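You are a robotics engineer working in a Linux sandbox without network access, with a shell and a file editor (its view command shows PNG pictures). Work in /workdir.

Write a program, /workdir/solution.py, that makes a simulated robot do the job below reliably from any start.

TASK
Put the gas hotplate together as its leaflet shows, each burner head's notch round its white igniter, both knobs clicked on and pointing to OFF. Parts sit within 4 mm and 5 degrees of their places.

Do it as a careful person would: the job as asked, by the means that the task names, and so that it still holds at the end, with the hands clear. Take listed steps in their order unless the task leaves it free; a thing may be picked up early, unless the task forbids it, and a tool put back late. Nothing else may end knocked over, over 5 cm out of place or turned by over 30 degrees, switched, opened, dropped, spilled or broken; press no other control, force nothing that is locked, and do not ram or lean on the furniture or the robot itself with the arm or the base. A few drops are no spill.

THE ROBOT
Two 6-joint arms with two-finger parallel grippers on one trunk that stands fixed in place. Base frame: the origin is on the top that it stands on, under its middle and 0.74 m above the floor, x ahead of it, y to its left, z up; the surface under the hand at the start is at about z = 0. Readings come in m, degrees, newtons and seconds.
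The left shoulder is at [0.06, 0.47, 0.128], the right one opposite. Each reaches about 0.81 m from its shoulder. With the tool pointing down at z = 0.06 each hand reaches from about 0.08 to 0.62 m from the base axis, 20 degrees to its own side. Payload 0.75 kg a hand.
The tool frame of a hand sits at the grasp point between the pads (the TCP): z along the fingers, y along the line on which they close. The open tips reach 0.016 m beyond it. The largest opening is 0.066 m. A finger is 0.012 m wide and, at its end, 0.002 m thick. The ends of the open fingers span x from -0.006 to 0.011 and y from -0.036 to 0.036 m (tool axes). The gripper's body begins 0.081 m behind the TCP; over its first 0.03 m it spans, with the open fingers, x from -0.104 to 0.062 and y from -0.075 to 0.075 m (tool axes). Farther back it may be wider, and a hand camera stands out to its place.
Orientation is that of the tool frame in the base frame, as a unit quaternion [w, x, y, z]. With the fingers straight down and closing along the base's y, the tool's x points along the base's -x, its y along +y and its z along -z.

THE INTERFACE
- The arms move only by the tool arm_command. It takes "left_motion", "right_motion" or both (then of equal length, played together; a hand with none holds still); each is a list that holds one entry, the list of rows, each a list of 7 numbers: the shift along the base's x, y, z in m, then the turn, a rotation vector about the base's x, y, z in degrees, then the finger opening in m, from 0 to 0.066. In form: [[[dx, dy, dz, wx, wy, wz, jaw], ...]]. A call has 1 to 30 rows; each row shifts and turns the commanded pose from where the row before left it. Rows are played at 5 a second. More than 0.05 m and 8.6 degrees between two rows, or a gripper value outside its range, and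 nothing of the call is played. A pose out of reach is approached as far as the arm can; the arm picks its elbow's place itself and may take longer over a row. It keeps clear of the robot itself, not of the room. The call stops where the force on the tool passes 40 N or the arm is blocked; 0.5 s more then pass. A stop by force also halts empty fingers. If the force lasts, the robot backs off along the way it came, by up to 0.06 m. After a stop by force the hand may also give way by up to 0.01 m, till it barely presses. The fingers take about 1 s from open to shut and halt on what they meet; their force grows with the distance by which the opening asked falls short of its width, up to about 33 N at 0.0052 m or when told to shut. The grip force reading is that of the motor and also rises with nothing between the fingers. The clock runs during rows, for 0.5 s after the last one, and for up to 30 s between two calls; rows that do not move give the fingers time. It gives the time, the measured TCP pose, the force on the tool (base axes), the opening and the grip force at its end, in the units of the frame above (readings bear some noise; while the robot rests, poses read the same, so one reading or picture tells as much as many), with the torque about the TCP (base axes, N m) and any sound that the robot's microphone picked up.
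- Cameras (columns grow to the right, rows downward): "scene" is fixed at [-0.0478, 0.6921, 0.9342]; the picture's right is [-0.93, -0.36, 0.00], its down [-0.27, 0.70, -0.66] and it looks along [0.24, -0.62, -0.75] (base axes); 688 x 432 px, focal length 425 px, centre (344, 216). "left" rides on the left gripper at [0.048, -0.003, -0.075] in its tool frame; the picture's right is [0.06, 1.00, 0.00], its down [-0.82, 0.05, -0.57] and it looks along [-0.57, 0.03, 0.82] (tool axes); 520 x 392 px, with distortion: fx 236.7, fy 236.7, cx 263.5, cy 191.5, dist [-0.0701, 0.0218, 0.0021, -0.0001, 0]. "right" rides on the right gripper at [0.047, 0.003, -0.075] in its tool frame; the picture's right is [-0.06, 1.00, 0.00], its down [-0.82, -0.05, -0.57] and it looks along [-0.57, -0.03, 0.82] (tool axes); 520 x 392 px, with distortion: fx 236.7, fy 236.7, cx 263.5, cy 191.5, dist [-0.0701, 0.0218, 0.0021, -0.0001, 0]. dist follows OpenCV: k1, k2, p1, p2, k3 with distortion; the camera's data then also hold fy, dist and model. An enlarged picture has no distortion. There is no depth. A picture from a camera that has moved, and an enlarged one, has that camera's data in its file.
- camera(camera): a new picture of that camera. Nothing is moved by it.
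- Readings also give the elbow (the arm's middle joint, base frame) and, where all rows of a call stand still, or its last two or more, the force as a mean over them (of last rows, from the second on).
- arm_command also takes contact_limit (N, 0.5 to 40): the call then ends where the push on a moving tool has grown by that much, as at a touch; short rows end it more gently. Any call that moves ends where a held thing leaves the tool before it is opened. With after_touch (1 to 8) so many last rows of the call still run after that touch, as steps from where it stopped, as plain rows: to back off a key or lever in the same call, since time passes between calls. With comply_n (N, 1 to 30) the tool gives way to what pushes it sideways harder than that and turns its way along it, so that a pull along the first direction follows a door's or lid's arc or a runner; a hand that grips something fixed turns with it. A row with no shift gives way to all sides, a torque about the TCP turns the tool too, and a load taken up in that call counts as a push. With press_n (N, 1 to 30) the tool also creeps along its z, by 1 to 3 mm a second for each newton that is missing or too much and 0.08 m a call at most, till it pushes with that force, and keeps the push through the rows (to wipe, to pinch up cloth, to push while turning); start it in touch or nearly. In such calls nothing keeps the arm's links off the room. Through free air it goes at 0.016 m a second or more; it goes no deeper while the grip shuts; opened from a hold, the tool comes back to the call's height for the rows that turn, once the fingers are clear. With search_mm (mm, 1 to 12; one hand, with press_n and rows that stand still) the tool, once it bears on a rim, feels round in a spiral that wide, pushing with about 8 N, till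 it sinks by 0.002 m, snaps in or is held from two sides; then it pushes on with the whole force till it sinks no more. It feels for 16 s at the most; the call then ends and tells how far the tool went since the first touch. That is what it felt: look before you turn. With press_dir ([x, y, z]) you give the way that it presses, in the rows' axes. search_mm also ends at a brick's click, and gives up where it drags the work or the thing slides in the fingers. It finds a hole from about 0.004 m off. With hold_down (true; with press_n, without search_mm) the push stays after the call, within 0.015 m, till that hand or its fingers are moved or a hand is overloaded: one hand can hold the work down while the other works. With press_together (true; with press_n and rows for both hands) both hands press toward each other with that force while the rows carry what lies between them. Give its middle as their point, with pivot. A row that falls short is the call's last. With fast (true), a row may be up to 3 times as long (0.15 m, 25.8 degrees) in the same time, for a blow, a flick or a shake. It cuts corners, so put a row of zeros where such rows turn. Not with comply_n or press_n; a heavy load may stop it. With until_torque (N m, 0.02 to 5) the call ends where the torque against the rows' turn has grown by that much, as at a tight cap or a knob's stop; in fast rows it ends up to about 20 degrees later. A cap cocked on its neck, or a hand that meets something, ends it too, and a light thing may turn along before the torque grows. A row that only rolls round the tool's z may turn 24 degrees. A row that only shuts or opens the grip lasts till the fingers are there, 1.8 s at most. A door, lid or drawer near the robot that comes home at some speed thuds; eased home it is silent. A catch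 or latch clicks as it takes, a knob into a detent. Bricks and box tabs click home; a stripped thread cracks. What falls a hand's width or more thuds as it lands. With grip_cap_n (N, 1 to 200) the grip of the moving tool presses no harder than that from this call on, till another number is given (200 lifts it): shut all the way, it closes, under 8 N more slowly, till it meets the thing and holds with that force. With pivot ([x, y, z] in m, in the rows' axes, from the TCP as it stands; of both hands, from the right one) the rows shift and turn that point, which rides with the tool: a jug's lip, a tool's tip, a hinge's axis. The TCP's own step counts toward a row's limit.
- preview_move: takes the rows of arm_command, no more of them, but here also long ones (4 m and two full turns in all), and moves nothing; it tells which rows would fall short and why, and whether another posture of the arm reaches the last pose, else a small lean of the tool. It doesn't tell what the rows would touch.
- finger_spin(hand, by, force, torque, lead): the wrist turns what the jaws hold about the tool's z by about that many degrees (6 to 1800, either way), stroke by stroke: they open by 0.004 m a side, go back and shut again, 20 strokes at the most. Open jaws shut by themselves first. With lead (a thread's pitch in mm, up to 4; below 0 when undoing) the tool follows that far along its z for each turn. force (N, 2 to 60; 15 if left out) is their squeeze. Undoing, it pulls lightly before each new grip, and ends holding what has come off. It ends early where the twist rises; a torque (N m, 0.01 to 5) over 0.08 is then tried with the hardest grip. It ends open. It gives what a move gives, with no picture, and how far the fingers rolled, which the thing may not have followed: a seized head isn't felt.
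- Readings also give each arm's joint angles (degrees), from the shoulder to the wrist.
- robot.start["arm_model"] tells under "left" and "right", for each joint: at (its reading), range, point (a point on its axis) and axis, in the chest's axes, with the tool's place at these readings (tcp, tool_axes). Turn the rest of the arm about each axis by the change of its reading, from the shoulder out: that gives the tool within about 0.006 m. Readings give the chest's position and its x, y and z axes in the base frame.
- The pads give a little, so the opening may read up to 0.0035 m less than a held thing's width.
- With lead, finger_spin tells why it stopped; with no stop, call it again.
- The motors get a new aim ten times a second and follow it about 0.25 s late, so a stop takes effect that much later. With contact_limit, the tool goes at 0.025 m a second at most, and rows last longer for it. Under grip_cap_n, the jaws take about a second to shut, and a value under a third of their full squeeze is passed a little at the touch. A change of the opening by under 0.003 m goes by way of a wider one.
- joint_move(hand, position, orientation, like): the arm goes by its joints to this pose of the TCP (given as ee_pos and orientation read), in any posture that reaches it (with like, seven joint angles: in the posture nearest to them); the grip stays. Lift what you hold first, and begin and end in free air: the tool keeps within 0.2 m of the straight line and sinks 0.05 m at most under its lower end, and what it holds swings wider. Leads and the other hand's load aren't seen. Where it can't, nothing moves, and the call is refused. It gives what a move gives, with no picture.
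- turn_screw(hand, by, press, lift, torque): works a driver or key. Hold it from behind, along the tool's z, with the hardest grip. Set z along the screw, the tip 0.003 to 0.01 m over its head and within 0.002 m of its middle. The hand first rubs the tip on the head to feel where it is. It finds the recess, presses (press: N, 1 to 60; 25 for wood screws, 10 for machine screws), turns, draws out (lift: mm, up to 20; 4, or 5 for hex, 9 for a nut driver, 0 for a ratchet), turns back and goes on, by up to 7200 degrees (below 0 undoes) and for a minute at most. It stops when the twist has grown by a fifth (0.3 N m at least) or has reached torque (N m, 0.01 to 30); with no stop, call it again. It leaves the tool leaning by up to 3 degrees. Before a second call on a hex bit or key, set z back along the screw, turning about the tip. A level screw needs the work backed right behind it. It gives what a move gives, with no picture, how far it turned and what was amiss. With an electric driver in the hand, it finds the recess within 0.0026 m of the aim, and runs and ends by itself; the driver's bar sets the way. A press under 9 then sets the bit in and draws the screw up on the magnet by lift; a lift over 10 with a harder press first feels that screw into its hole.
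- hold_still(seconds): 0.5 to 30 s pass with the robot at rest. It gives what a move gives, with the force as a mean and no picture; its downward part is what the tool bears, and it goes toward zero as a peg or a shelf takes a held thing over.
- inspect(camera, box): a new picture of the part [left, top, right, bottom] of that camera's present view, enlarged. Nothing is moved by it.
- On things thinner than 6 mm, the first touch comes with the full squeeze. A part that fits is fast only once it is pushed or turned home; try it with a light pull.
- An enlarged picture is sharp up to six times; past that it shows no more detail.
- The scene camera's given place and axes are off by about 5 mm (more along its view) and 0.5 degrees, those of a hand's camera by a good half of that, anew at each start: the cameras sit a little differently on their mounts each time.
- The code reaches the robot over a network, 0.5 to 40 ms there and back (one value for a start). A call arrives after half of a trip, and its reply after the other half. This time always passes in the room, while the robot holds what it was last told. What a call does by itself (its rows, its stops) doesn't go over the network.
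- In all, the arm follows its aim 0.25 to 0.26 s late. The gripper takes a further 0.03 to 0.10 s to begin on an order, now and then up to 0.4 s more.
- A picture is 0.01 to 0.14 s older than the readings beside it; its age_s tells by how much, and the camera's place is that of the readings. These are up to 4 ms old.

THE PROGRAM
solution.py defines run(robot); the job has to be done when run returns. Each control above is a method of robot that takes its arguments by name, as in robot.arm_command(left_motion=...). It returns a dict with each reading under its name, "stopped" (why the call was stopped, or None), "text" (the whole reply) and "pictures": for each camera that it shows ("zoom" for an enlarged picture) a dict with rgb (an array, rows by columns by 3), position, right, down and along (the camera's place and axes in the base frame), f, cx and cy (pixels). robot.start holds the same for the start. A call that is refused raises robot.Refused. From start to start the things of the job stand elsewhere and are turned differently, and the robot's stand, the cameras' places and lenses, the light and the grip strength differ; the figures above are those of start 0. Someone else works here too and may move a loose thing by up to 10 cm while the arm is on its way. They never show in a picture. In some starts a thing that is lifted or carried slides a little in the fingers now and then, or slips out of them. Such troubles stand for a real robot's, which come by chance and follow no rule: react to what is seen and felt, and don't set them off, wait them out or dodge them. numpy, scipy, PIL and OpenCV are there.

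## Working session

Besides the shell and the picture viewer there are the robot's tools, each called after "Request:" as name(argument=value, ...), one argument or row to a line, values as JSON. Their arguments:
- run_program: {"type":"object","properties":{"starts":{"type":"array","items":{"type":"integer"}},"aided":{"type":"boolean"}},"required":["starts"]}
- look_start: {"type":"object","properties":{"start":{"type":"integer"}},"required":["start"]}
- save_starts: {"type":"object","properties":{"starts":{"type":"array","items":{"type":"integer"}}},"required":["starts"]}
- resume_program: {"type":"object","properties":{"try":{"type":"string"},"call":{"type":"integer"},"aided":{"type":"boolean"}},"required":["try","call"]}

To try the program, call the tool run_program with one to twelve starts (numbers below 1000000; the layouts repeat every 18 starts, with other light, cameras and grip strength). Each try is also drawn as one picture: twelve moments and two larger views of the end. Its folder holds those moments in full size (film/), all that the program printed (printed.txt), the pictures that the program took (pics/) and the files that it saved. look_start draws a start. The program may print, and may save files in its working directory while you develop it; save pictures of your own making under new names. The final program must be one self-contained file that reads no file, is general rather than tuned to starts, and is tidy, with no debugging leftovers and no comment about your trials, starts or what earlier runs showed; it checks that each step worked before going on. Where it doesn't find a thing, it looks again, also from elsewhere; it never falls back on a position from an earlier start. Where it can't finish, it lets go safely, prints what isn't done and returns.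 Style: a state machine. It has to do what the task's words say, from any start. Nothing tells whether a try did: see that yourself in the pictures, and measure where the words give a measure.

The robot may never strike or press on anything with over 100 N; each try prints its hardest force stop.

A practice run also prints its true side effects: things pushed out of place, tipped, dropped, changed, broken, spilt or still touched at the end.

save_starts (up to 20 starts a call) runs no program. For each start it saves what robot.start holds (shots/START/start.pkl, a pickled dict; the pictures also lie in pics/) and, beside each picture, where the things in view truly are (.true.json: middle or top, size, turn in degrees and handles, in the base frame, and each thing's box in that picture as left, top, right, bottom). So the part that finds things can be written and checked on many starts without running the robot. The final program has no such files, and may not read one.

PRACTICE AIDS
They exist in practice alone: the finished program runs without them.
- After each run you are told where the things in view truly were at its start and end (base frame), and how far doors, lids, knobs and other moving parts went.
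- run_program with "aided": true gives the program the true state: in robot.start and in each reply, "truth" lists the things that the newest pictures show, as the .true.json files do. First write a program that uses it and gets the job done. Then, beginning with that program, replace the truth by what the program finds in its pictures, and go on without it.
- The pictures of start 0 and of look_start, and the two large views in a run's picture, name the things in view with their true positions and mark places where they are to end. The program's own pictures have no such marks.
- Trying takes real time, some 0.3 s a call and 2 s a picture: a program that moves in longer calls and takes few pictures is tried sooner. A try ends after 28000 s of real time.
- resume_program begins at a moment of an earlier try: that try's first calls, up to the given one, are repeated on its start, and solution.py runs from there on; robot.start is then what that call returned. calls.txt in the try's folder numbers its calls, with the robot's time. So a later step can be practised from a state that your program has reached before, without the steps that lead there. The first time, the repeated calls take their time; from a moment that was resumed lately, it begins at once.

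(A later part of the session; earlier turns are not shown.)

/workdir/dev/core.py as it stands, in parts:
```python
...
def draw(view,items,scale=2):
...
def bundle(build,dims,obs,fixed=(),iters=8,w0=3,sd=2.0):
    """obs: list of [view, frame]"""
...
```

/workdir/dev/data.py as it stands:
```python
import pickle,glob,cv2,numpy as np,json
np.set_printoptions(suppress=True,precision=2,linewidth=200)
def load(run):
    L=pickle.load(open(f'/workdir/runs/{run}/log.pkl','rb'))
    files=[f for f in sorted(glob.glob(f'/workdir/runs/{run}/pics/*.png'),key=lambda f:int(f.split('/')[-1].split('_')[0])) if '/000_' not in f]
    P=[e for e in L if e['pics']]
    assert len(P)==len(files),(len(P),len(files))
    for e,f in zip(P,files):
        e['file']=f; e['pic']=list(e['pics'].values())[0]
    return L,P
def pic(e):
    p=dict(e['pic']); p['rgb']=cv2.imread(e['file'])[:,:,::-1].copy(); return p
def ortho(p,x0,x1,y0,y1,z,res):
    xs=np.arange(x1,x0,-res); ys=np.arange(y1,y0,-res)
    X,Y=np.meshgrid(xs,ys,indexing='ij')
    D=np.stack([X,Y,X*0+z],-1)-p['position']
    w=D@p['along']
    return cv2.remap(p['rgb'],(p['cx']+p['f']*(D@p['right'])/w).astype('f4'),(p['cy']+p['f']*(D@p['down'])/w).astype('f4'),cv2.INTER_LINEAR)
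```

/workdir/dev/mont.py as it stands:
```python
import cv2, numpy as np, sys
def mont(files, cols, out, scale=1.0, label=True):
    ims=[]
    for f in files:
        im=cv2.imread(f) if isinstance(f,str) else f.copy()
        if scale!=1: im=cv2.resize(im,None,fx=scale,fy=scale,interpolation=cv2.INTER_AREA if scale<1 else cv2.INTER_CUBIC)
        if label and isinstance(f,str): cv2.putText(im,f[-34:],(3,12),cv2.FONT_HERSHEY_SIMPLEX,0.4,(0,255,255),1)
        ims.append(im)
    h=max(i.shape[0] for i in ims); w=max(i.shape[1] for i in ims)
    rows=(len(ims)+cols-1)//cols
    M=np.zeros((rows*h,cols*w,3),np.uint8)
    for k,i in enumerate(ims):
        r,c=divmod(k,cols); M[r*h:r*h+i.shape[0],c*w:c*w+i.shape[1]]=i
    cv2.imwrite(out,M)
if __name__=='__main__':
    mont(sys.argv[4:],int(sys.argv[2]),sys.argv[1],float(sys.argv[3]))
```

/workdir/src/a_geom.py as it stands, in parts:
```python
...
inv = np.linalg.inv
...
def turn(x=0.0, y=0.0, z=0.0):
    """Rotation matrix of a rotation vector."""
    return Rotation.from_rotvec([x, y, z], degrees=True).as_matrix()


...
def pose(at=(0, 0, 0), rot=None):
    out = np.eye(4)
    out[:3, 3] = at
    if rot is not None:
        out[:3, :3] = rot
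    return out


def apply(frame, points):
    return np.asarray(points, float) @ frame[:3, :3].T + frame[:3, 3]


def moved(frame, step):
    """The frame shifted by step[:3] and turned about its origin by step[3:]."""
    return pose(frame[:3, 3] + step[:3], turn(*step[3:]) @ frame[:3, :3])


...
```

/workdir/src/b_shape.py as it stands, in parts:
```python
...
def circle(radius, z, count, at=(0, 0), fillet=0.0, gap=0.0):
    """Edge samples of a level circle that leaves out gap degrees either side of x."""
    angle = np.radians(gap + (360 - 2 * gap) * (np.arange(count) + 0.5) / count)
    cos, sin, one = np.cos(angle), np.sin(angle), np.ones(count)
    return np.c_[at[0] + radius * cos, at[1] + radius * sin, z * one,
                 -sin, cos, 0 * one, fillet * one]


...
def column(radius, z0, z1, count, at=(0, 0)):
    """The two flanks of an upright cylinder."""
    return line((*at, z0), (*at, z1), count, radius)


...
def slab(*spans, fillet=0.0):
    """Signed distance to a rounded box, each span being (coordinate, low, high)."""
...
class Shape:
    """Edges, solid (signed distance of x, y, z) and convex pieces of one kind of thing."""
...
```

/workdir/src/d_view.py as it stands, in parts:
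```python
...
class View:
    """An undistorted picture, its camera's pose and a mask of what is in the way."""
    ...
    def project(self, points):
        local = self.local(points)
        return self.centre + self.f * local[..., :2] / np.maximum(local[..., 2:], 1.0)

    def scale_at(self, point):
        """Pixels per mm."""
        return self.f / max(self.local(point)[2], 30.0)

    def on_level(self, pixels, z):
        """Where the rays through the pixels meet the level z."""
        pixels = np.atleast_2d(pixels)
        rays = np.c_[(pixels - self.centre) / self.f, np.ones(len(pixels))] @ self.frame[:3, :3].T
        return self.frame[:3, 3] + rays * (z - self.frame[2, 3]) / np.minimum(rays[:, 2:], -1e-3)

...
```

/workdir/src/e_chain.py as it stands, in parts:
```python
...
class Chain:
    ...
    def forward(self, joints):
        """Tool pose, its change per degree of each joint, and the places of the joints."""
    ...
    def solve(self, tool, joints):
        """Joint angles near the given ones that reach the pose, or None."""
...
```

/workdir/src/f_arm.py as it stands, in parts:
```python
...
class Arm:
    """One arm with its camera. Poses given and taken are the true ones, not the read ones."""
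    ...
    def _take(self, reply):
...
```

View /workdir/pics/m1.png

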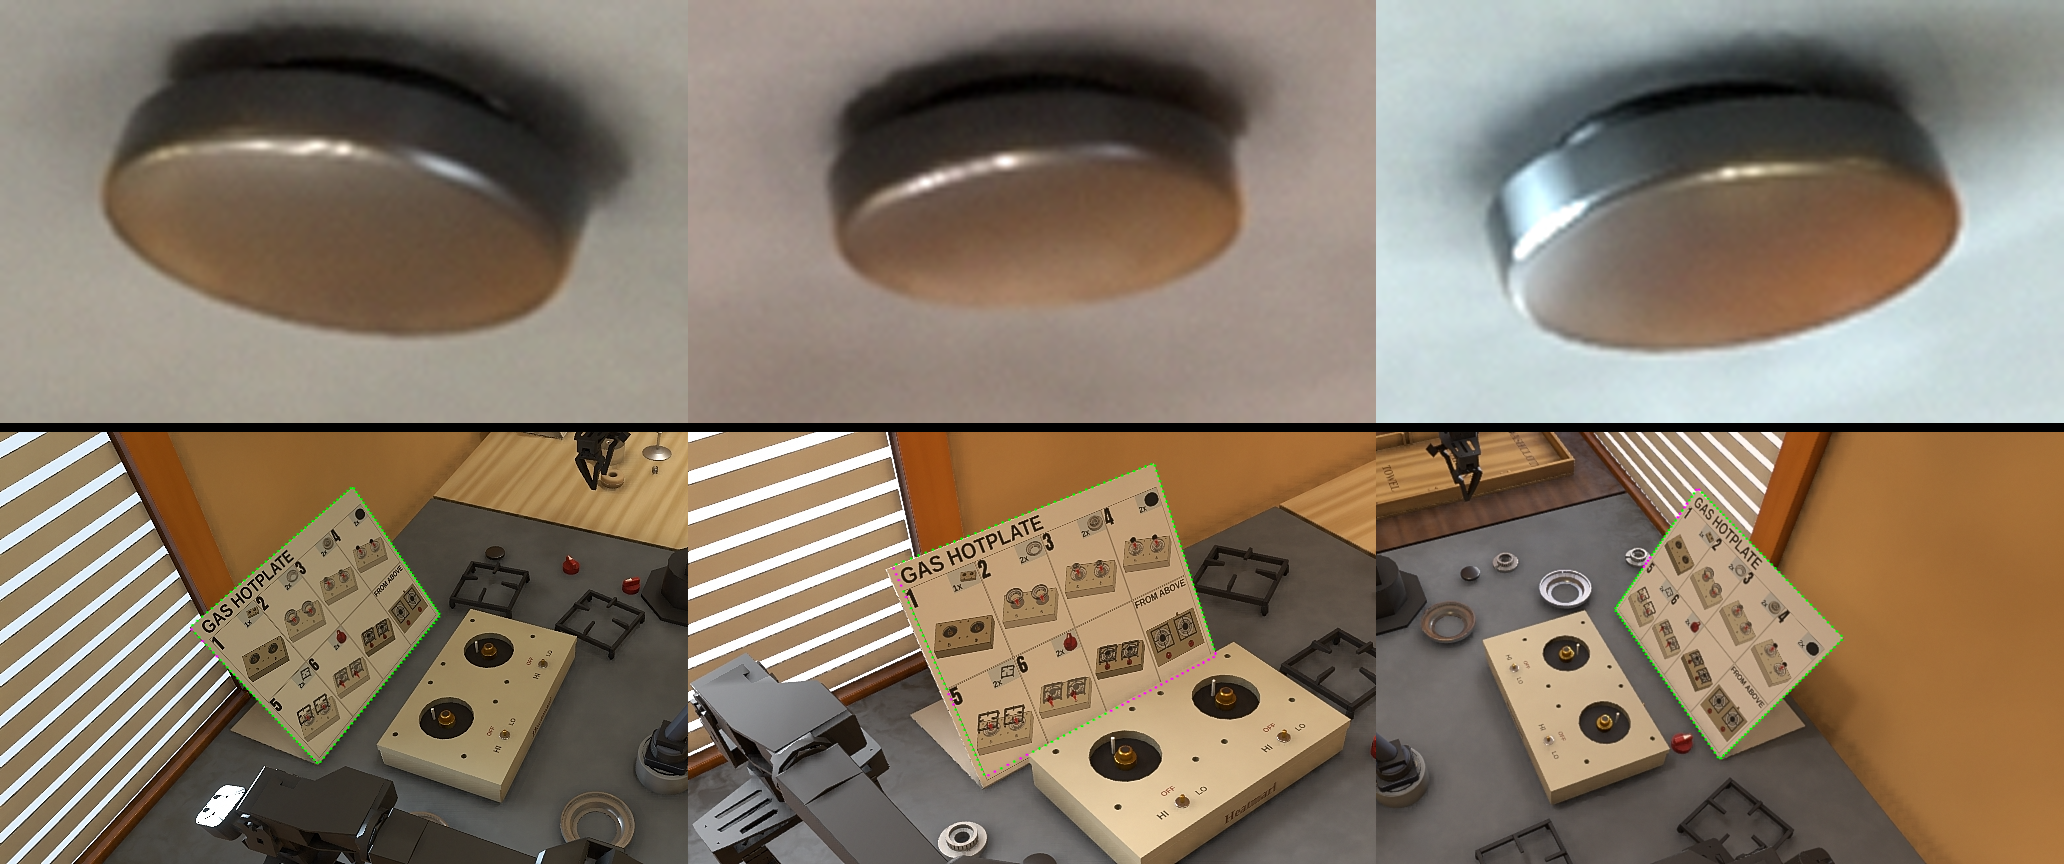

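```bash
cd /workdir/dev && cat > t8.py <<'EOF'
from core import *
import pickle
print({t['name']:t['size'] for t in json.load(open(f"../shots/0/pics/000_scene.true.json"))['things']})
def cap(d):
    f=d['f']
    def solid(x,y,z):
        r=np.hypot(x,y)
        return np.minimum.reduce([slab((r,-30,22.5),(z,d['zb'],13.5),fillet=f),slab((r,-30,22.5),(z,d['zb'],10)),slab((r,-30,d['rp']),(z,d['z0'],10))])
    return Shape([circle(22.5-f,13.5-f,80,fillet=f),circle(22.5,d['zb'],80),column(22.5,d['zb'],13.5-f,6),circle(d['rp'],d['z0'],40)],solid,[])
obs=[]
for run in ['007_start0','007_start2','007_start17']:
    L,P=load(run); N=pickle.load(open(f'../runs/{run}/notes.pkl','rb'))
    E=np.array([n['err'] for n in N if n['what']=='move']); print('move err mean',E.mean(0),'sd',E.std(0),'max',abs(E).max(0))
    T=json.load(open(f"../shots/{run.split('start')[1]}/pics/000_scene.true.json"))['things']
    n=[n for n in N if n['what']=='leaflet'][0]; e=L[n['n']-1]; v=View(pic(e),e['frame'])
    t=[t for t in T if 'leaf' in t['name']][0]; F=pose((t['centre'][0]*1000,t['centre'][1]*1000,0),turn(z=t['yaw']+90))
    h=[t for t in T if 'gas' in t['name']][0]; print('plate err',n['plate'][:2,3]-np.array(h['centre'][:2])*1000-(21.5,0))
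    C=apply(n['leaflet'],[(0,-210,1),(0,210,1),(153,210,265),(153,-210,265)])
    print(np.array([apply(inv(F),v.on_level(v.project(c),z)[0]) for c,z in zip(C,(3,3,265,265))]))
    for n in N:
        if n['what']=='measure' and n['kind']=='burner cap' and (run[9:],n['view']) in [('0',57),('0',90),('2',57),('2',74),('2',86),('17',58),('17',70),('17',75)]:
            obs.append([View(pic(L[n['view']-1]),n['frame']),n['out']])
sh=bundle(cap,dict(f=1.,zb=5,rp=14.5,z0=0),obs,['z0'],14,6)
ims=[]
for v,F in obs:
    im=draw(v,[(sh,F)],2); c=(v.project(apply(F,(0,0,8)))*2).astype(int); r=int(v.scale_at(F[:3,3])*70)
    ims.append(cv2.resize(cv2.getRectSubPix(im,(2*r,2*r),tuple(map(float,c))),(400,400)))
mont(ims,4,'../pics/m1.png')
EOF
python3 t8.py
```

```text
{'drip pan': [0.116, 0.116, 0.02], 'burner head': [0.06, 0.06, 0.02], 'burner cap': [0.045, 0.045, 0.015], 'small grate': [0.139, 0.139, 0.042], 'red knob': [0.038, 0.038, 0.027], 'gas hotplate': [0.362, 0.239, 0.077], 'hotplate leaflet': [0.42, 0.193, 0.265]}
move err mean [-0.09 -0.03  0.27  0.03  0.27  0.03] sd [1.56 1.88 5.82 1.15 0.87 0.42] max [ 4.72  6.11 15.6   3.5   3.1   1.07]
plate err [-1.18 -2.7 ]
[[ -97.65 -214.08    3.  ]
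 [ -95.04  204.63    3.  ]
 [  53.63  205.25  265.  ]
 [  53.1  -215.16  265.  ]]
move err mean [-0.44 -0.11  0.18 -0.02  0.25 -0.02] sd [0.92 1.18 6.01 1.1  0.84 0.21] max [ 1.96  2.49 12.1   3.22  2.89  0.5 ]
plate err [-0.83  0.19]
[[ -87.59 -213.44    3.  ]
 [ -81.    198.84    3.  ]
 [  52.27  204.76  265.  ]
 [  52.47 -206.03  265.  ]]
move err mean [-0.2   0.16  0.02 -0.06  0.32 -0.03] sd [0.87 1.13 5.69 1.16 0.86 0.41] max [ 2.64  2.74 14.5   3.23  2.92  1.26]
plate err [0.97 1.79]
[[ -94.03 -207.99    3.  ]
 [ -99.56  210.89    3.  ]
 [  51.61  213.2   265.  ]
 [  55.39 -207.45  265.  ]]
f=1.57(0.11) zb=4.33(0.09) rp=13.10(0.23) support [0.92 0.73 0.82 0.78 0.77 0.87 0.79 0.6 ]
```

View /workdir/pics/m1.png

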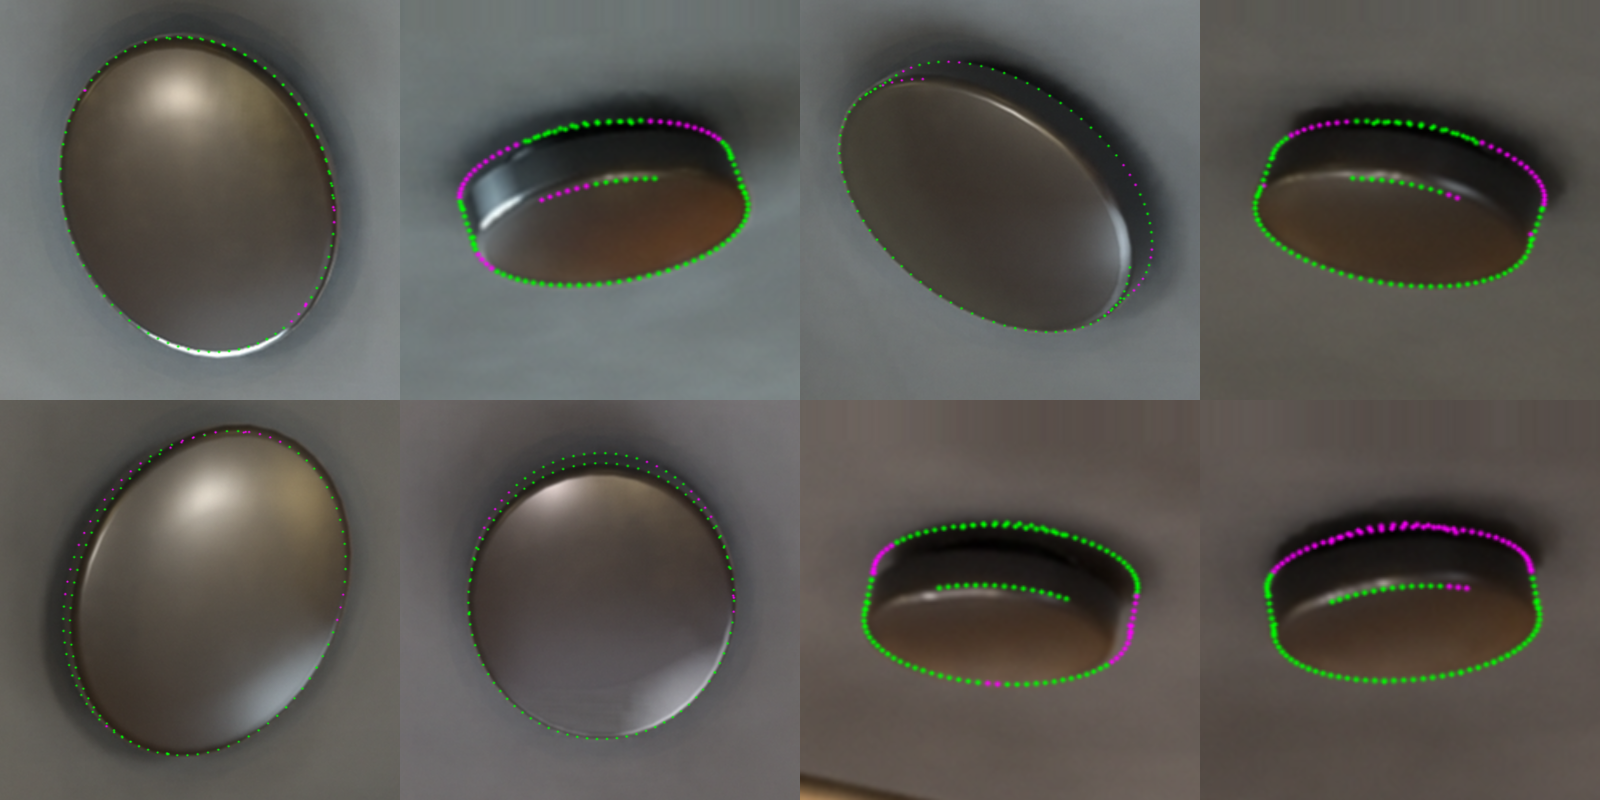

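```bash
cd /workdir/dev && cat > t8.py <<'EOF'
from core import *
import pickle
for run in ['007_start0']:
    L,P=load(run); N=pickle.load(open(f'../runs/{run}/notes.pkl','rb'))
    S=pickle.load(open('../shots/0/start.pkl','rb'))
    class R: start=S
    for side in['left','right']:
        arm=Arm(R,side); cmd=arm.chain.forward(arm.joints)[0]; prev=arm.joints; qc=prev
        M={n['n']:n for n in N if n['what']=='move'}
        for e in L:
            if e['call']=='arm_command' and side+'_motion' in e['args']:
                for r in e['args'][side+'_motion'][0]: cmd=moved(cmd,np.r_[np.array(r[:3])*1000,r[3:6]])
                arm._take(e); qc=arm.chain.solve(cmd,arm.joints)
                m=M.get(e['n'])
                print(e['n'],len(e['args'][side+'_motion'][0]),'dq',(arm.joints-prev).round(0),'cmd-q',(qc-arm.joints).round(2),*(('lag',m['lag'][1:3],'want-q',(m['want']-arm.joints)[1:3]) if m else ())); prev=arm.joints
EOF
python3 t8.py
```

```text
1 16 dq [-53. -41.  47.   1.  -7. -53.] cmd-q [ 1.19 -0.6   0.86 -0.94 -0.4   1.05] lag [-0.9   0.33] want-q [0.3  0.53]
5 21 dq [ 66.  59. -63.   3.   8.  57.] cmd-q [-0.07  0.87 -0.89  0.49  0.33  0.02] lag [ 0.9  -0.33] want-q [-1.42  1.04]
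6 4 dq [ 0. -0.  0. -0. -0.  0.] cmd-q [-0.1   0.97 -1.02  0.53  0.51  0.  ]
8 4 dq [ 0.  0. -0.  0.  0.  0.] cmd-q [-0.11  0.91 -0.93  0.53  0.47 -0.01]
10 4 dq [ 0.  0. -0.  0.  0.  0.] cmd-q [-0.14  0.76 -0.68  0.52  0.38 -0.04]
12 4 dq [ 0.  0. -0.  0.  0.  0.] cmd-q [-0.16  0.72 -0.63  0.52  0.37 -0.06]
14 5 dq [ 2.  5. -4.  1. -3.  3.] cmd-q [-0.02  0.91 -1.22  0.36  0.12 -0.1 ] lag [ 0.9  -0.33] want-q [-0.22  0.27]
16 30 dq [ -12.   -4.    6.  -13.    1. -133.] cmd-q [ 0.37 -3.23  2.46 -1.16 -2.69  0.43]
17 1 dq [-0.  0. -0. -0.  0. -0.] cmd-q [ 0.38 -3.25  2.53 -1.16 -2.74  0.45] lag [-0.9   0.33] want-q [-3.37  4.8 ]
19 15 dq [ -1. -41.  54.  10. -33.  60.] cmd-q [ 0.52 -1.22  1.   -0.97 -1.4   0.97] lag [-0.9   0.33] want-q [0.42 1.67]
21 16 dq [  2.  46. -59.  -1.  47.  14.] cmd-q [ 0.56  0.66 -0.54 -1.12 -0.24  0.22] lag [ 0.9  -0.33] want-q [ 0.39 -1.39]
23 29 dq [  2.  -2.   0.   7. -21. 122.] cmd-q [-0.38 -2.38  1.24  1.43 -1.37 -0.23] lag [-0.9   0.33] want-q [-3.51  4.88]
25 11 dq [ 15.  -8.  15. -18.  -3. -27.] cmd-q [-0.2  -1.71  0.18  0.87 -0.45 -0.21] lag [-0.9   0.33] want-q [0.03 0.59]
27 25 dq [-75. -54.  48.  13.   5. -96.] cmd-q [ 0.93 -0.66  1.72 -0.77 -1.22  0.56] lag [-0.9   0.33] want-q [-0.37  3.24]
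51 6 dq [  3. -15.  11.  -4.  -1.   5.] cmd-q [ 1.04 -0.67  1.81 -1.11 -1.12  0.9 ] lag [-0.9   0.33] want-q [ 0.04 -0.04]
59 9 dq [ -0.  27. -19.  -0.  -7.  -1.] cmd-q [ 0.28  0.83  0.08 -0.75 -1.    0.45] lag [ 0.9  -0.33] want-q [-0.59 -0.54]
61 7 dq [  7.  16. -18.   1.  -5.   0.] cmd-q [ 0.68  0.62 -0.04 -0.94 -1.01  0.63] lag [ 0.9  -0.33] want-q [-0.17 -0.19]
64 11 dq [ 27. -18.  18.  -0.   6.  -0.] cmd-q [ 0.8  -1.49  1.33 -1.04 -0.41  0.68] lag [-0.9   0.33] want-q [-0.36  0.85]
66 8 dq [ 26. -26.  18.  -0.   5.   1.] cmd-q [ 1.03 -1.    2.18 -0.97 -1.03  1.15] lag [-0.9   0.33] want-q [0.53 1.06]
71 9 dq [24.  8. -1.  0. -9. -1.] cmd-q [ 0.77  0.98  0.24 -1.02 -1.06  0.58] lag [ 0.9  -0.33] want-q [ 0.03 -1.03]
76 22 dq [-85.   8.  -6.   0.   9.  -0.] cmd-q [ 0.25  0.88  0.43 -0.77 -0.94  0.74] lag [ 0.9  -0.33] want-q [-0.27  0.29]
2 15 dq [-51. -32.  34.   1.  -3. -51.] cmd-q [ 0.55 -0.56  0.71 -0.81 -0.29  0.64] lag [-0.9   0.33] want-q [0.34 0.38]
28 19 dq [ 62.  48. -45.   3.   1.  57.] cmd-q [ 0.24  0.9  -1.29  0.15  0.89  0.12] lag [ 0.9  -0.33] want-q [-0.7  -0.53]
29 4 dq [ 0.  0. -0.  0.  0.  0.] cmd-q [ 0.22  0.84 -1.16  0.15  0.82  0.1 ]
31 4 dq [ 0.  0. -0.  0.  0.  0.] cmd-q [ 0.2   0.81 -1.08  0.15  0.77  0.08]
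33 4 dq [ 0. -0. -0.  0.  0.  0.] cmd-q [ 0.17  0.82 -1.01  0.15  0.7   0.04]
35 4 dq [ 0.  0. -0.  0.  0.  0.] cmd-q [ 0.16  0.78 -0.97  0.15  0.69  0.03]
37 4 dq [ 3.  4. -2.  0. -3.  3.] cmd-q [ 0.04  1.41 -2.11  0.3   0.52  0.07] lag [ 0.9  -0.33] want-q [ 0.54 -0.85]
39 30 dq [ -13.   -3.    3.  -12.    2. -131.] cmd-q [ 0.2  -2.88  2.   -1.15 -1.91  0.6 ] lag [-0.9   0.33] want-q [-3.11  4.4 ]
41 14 dq [ -1. -40.  47.  11. -27.  58.] cmd-q [ 0.73 -0.78  0.37 -1.14 -0.74  1.33] lag [-0.9   0.33] want-q [0.95 0.82]
43 15 dq [  3.  45. -51.  -2.  41.  15.] cmd-q [ 0.34  0.84 -1.08 -0.73  0.41  0.13] lag [ 0.9  -0.33] want-q [-0.24 -0.41]
45 28 dq [  2.  -2.   0.   7. -21. 121.] cmd-q [-0.28 -2.04  0.32  1.17 -0.47 -0.61] lag [-0.9   0.33] want-q [-2.43  2.77]
47 10 dq [ 16.  -5.  10. -18.   0. -24.] cmd-q [-0.18 -2.01  0.49  0.64 -0.43 -0.32] lag [-0.9   0.33] want-q [-0.13  0.84]
49 25 dq [-73. -46.  37.  13.   9. -98.] cmd-q [ 0.13 -0.69  0.89 -0.59 -0.7   0.13] lag [-0.9   0.33] want-q [-0.33  2.45]
77 6 dq [  2. -15.  10.  -4.  -3.   2.] cmd-q [ 1.51 -0.47  1.05 -1.08 -0.97  1.45] lag [-0.9   0.33] want-q [0.27 0.04]
80 9 dq [  2.  28. -21.  -1.  -7.   1.] cmd-q [ 0.32  0.19  0.6  -0.74 -0.7   0.32] lag [ 0.9  -0.33] want-q [-1.27  0.68]
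84 7 dq [  7.  15. -17.   1.  -5.  -2.] cmd-q [ 0.71  0.03  0.6  -0.99 -1.19  0.99] lag [ 0.9  -0.33] want-q [-0.09 -0.3 ]
86 11 dq [ 28. -19.  19.  -1.   6.   2.] cmd-q [ 0.55 -0.95  0.84 -0.89 -0.41  0.67] lag [-0.9   0.33] want-q [0.7  0.11]
88 8 dq [ 25. -24.  18.   0.   3.  -1.] cmd-q [ 0.62 -0.98  1.4  -0.93 -0.32  0.52] lag [-0.9   0.33] want-q [0.13 0.55]
92 9 dq [25.  7. -3. -0. -7.  0.] cmd-q [ 0.75  0.78  0.44 -0.97 -1.34  0.91] lag [ 0.9  -0.33] want-q [-0.04 -0.1 ]
96 22 dq [-85.   8.  -4.  -0.   8.  -0.] cmd-q [ 0.49  0.4   0.45 -0.69 -0.65  0.8 ] lag [ 0.9  -0.33] want-q [-0.22 -0.2 ]
```

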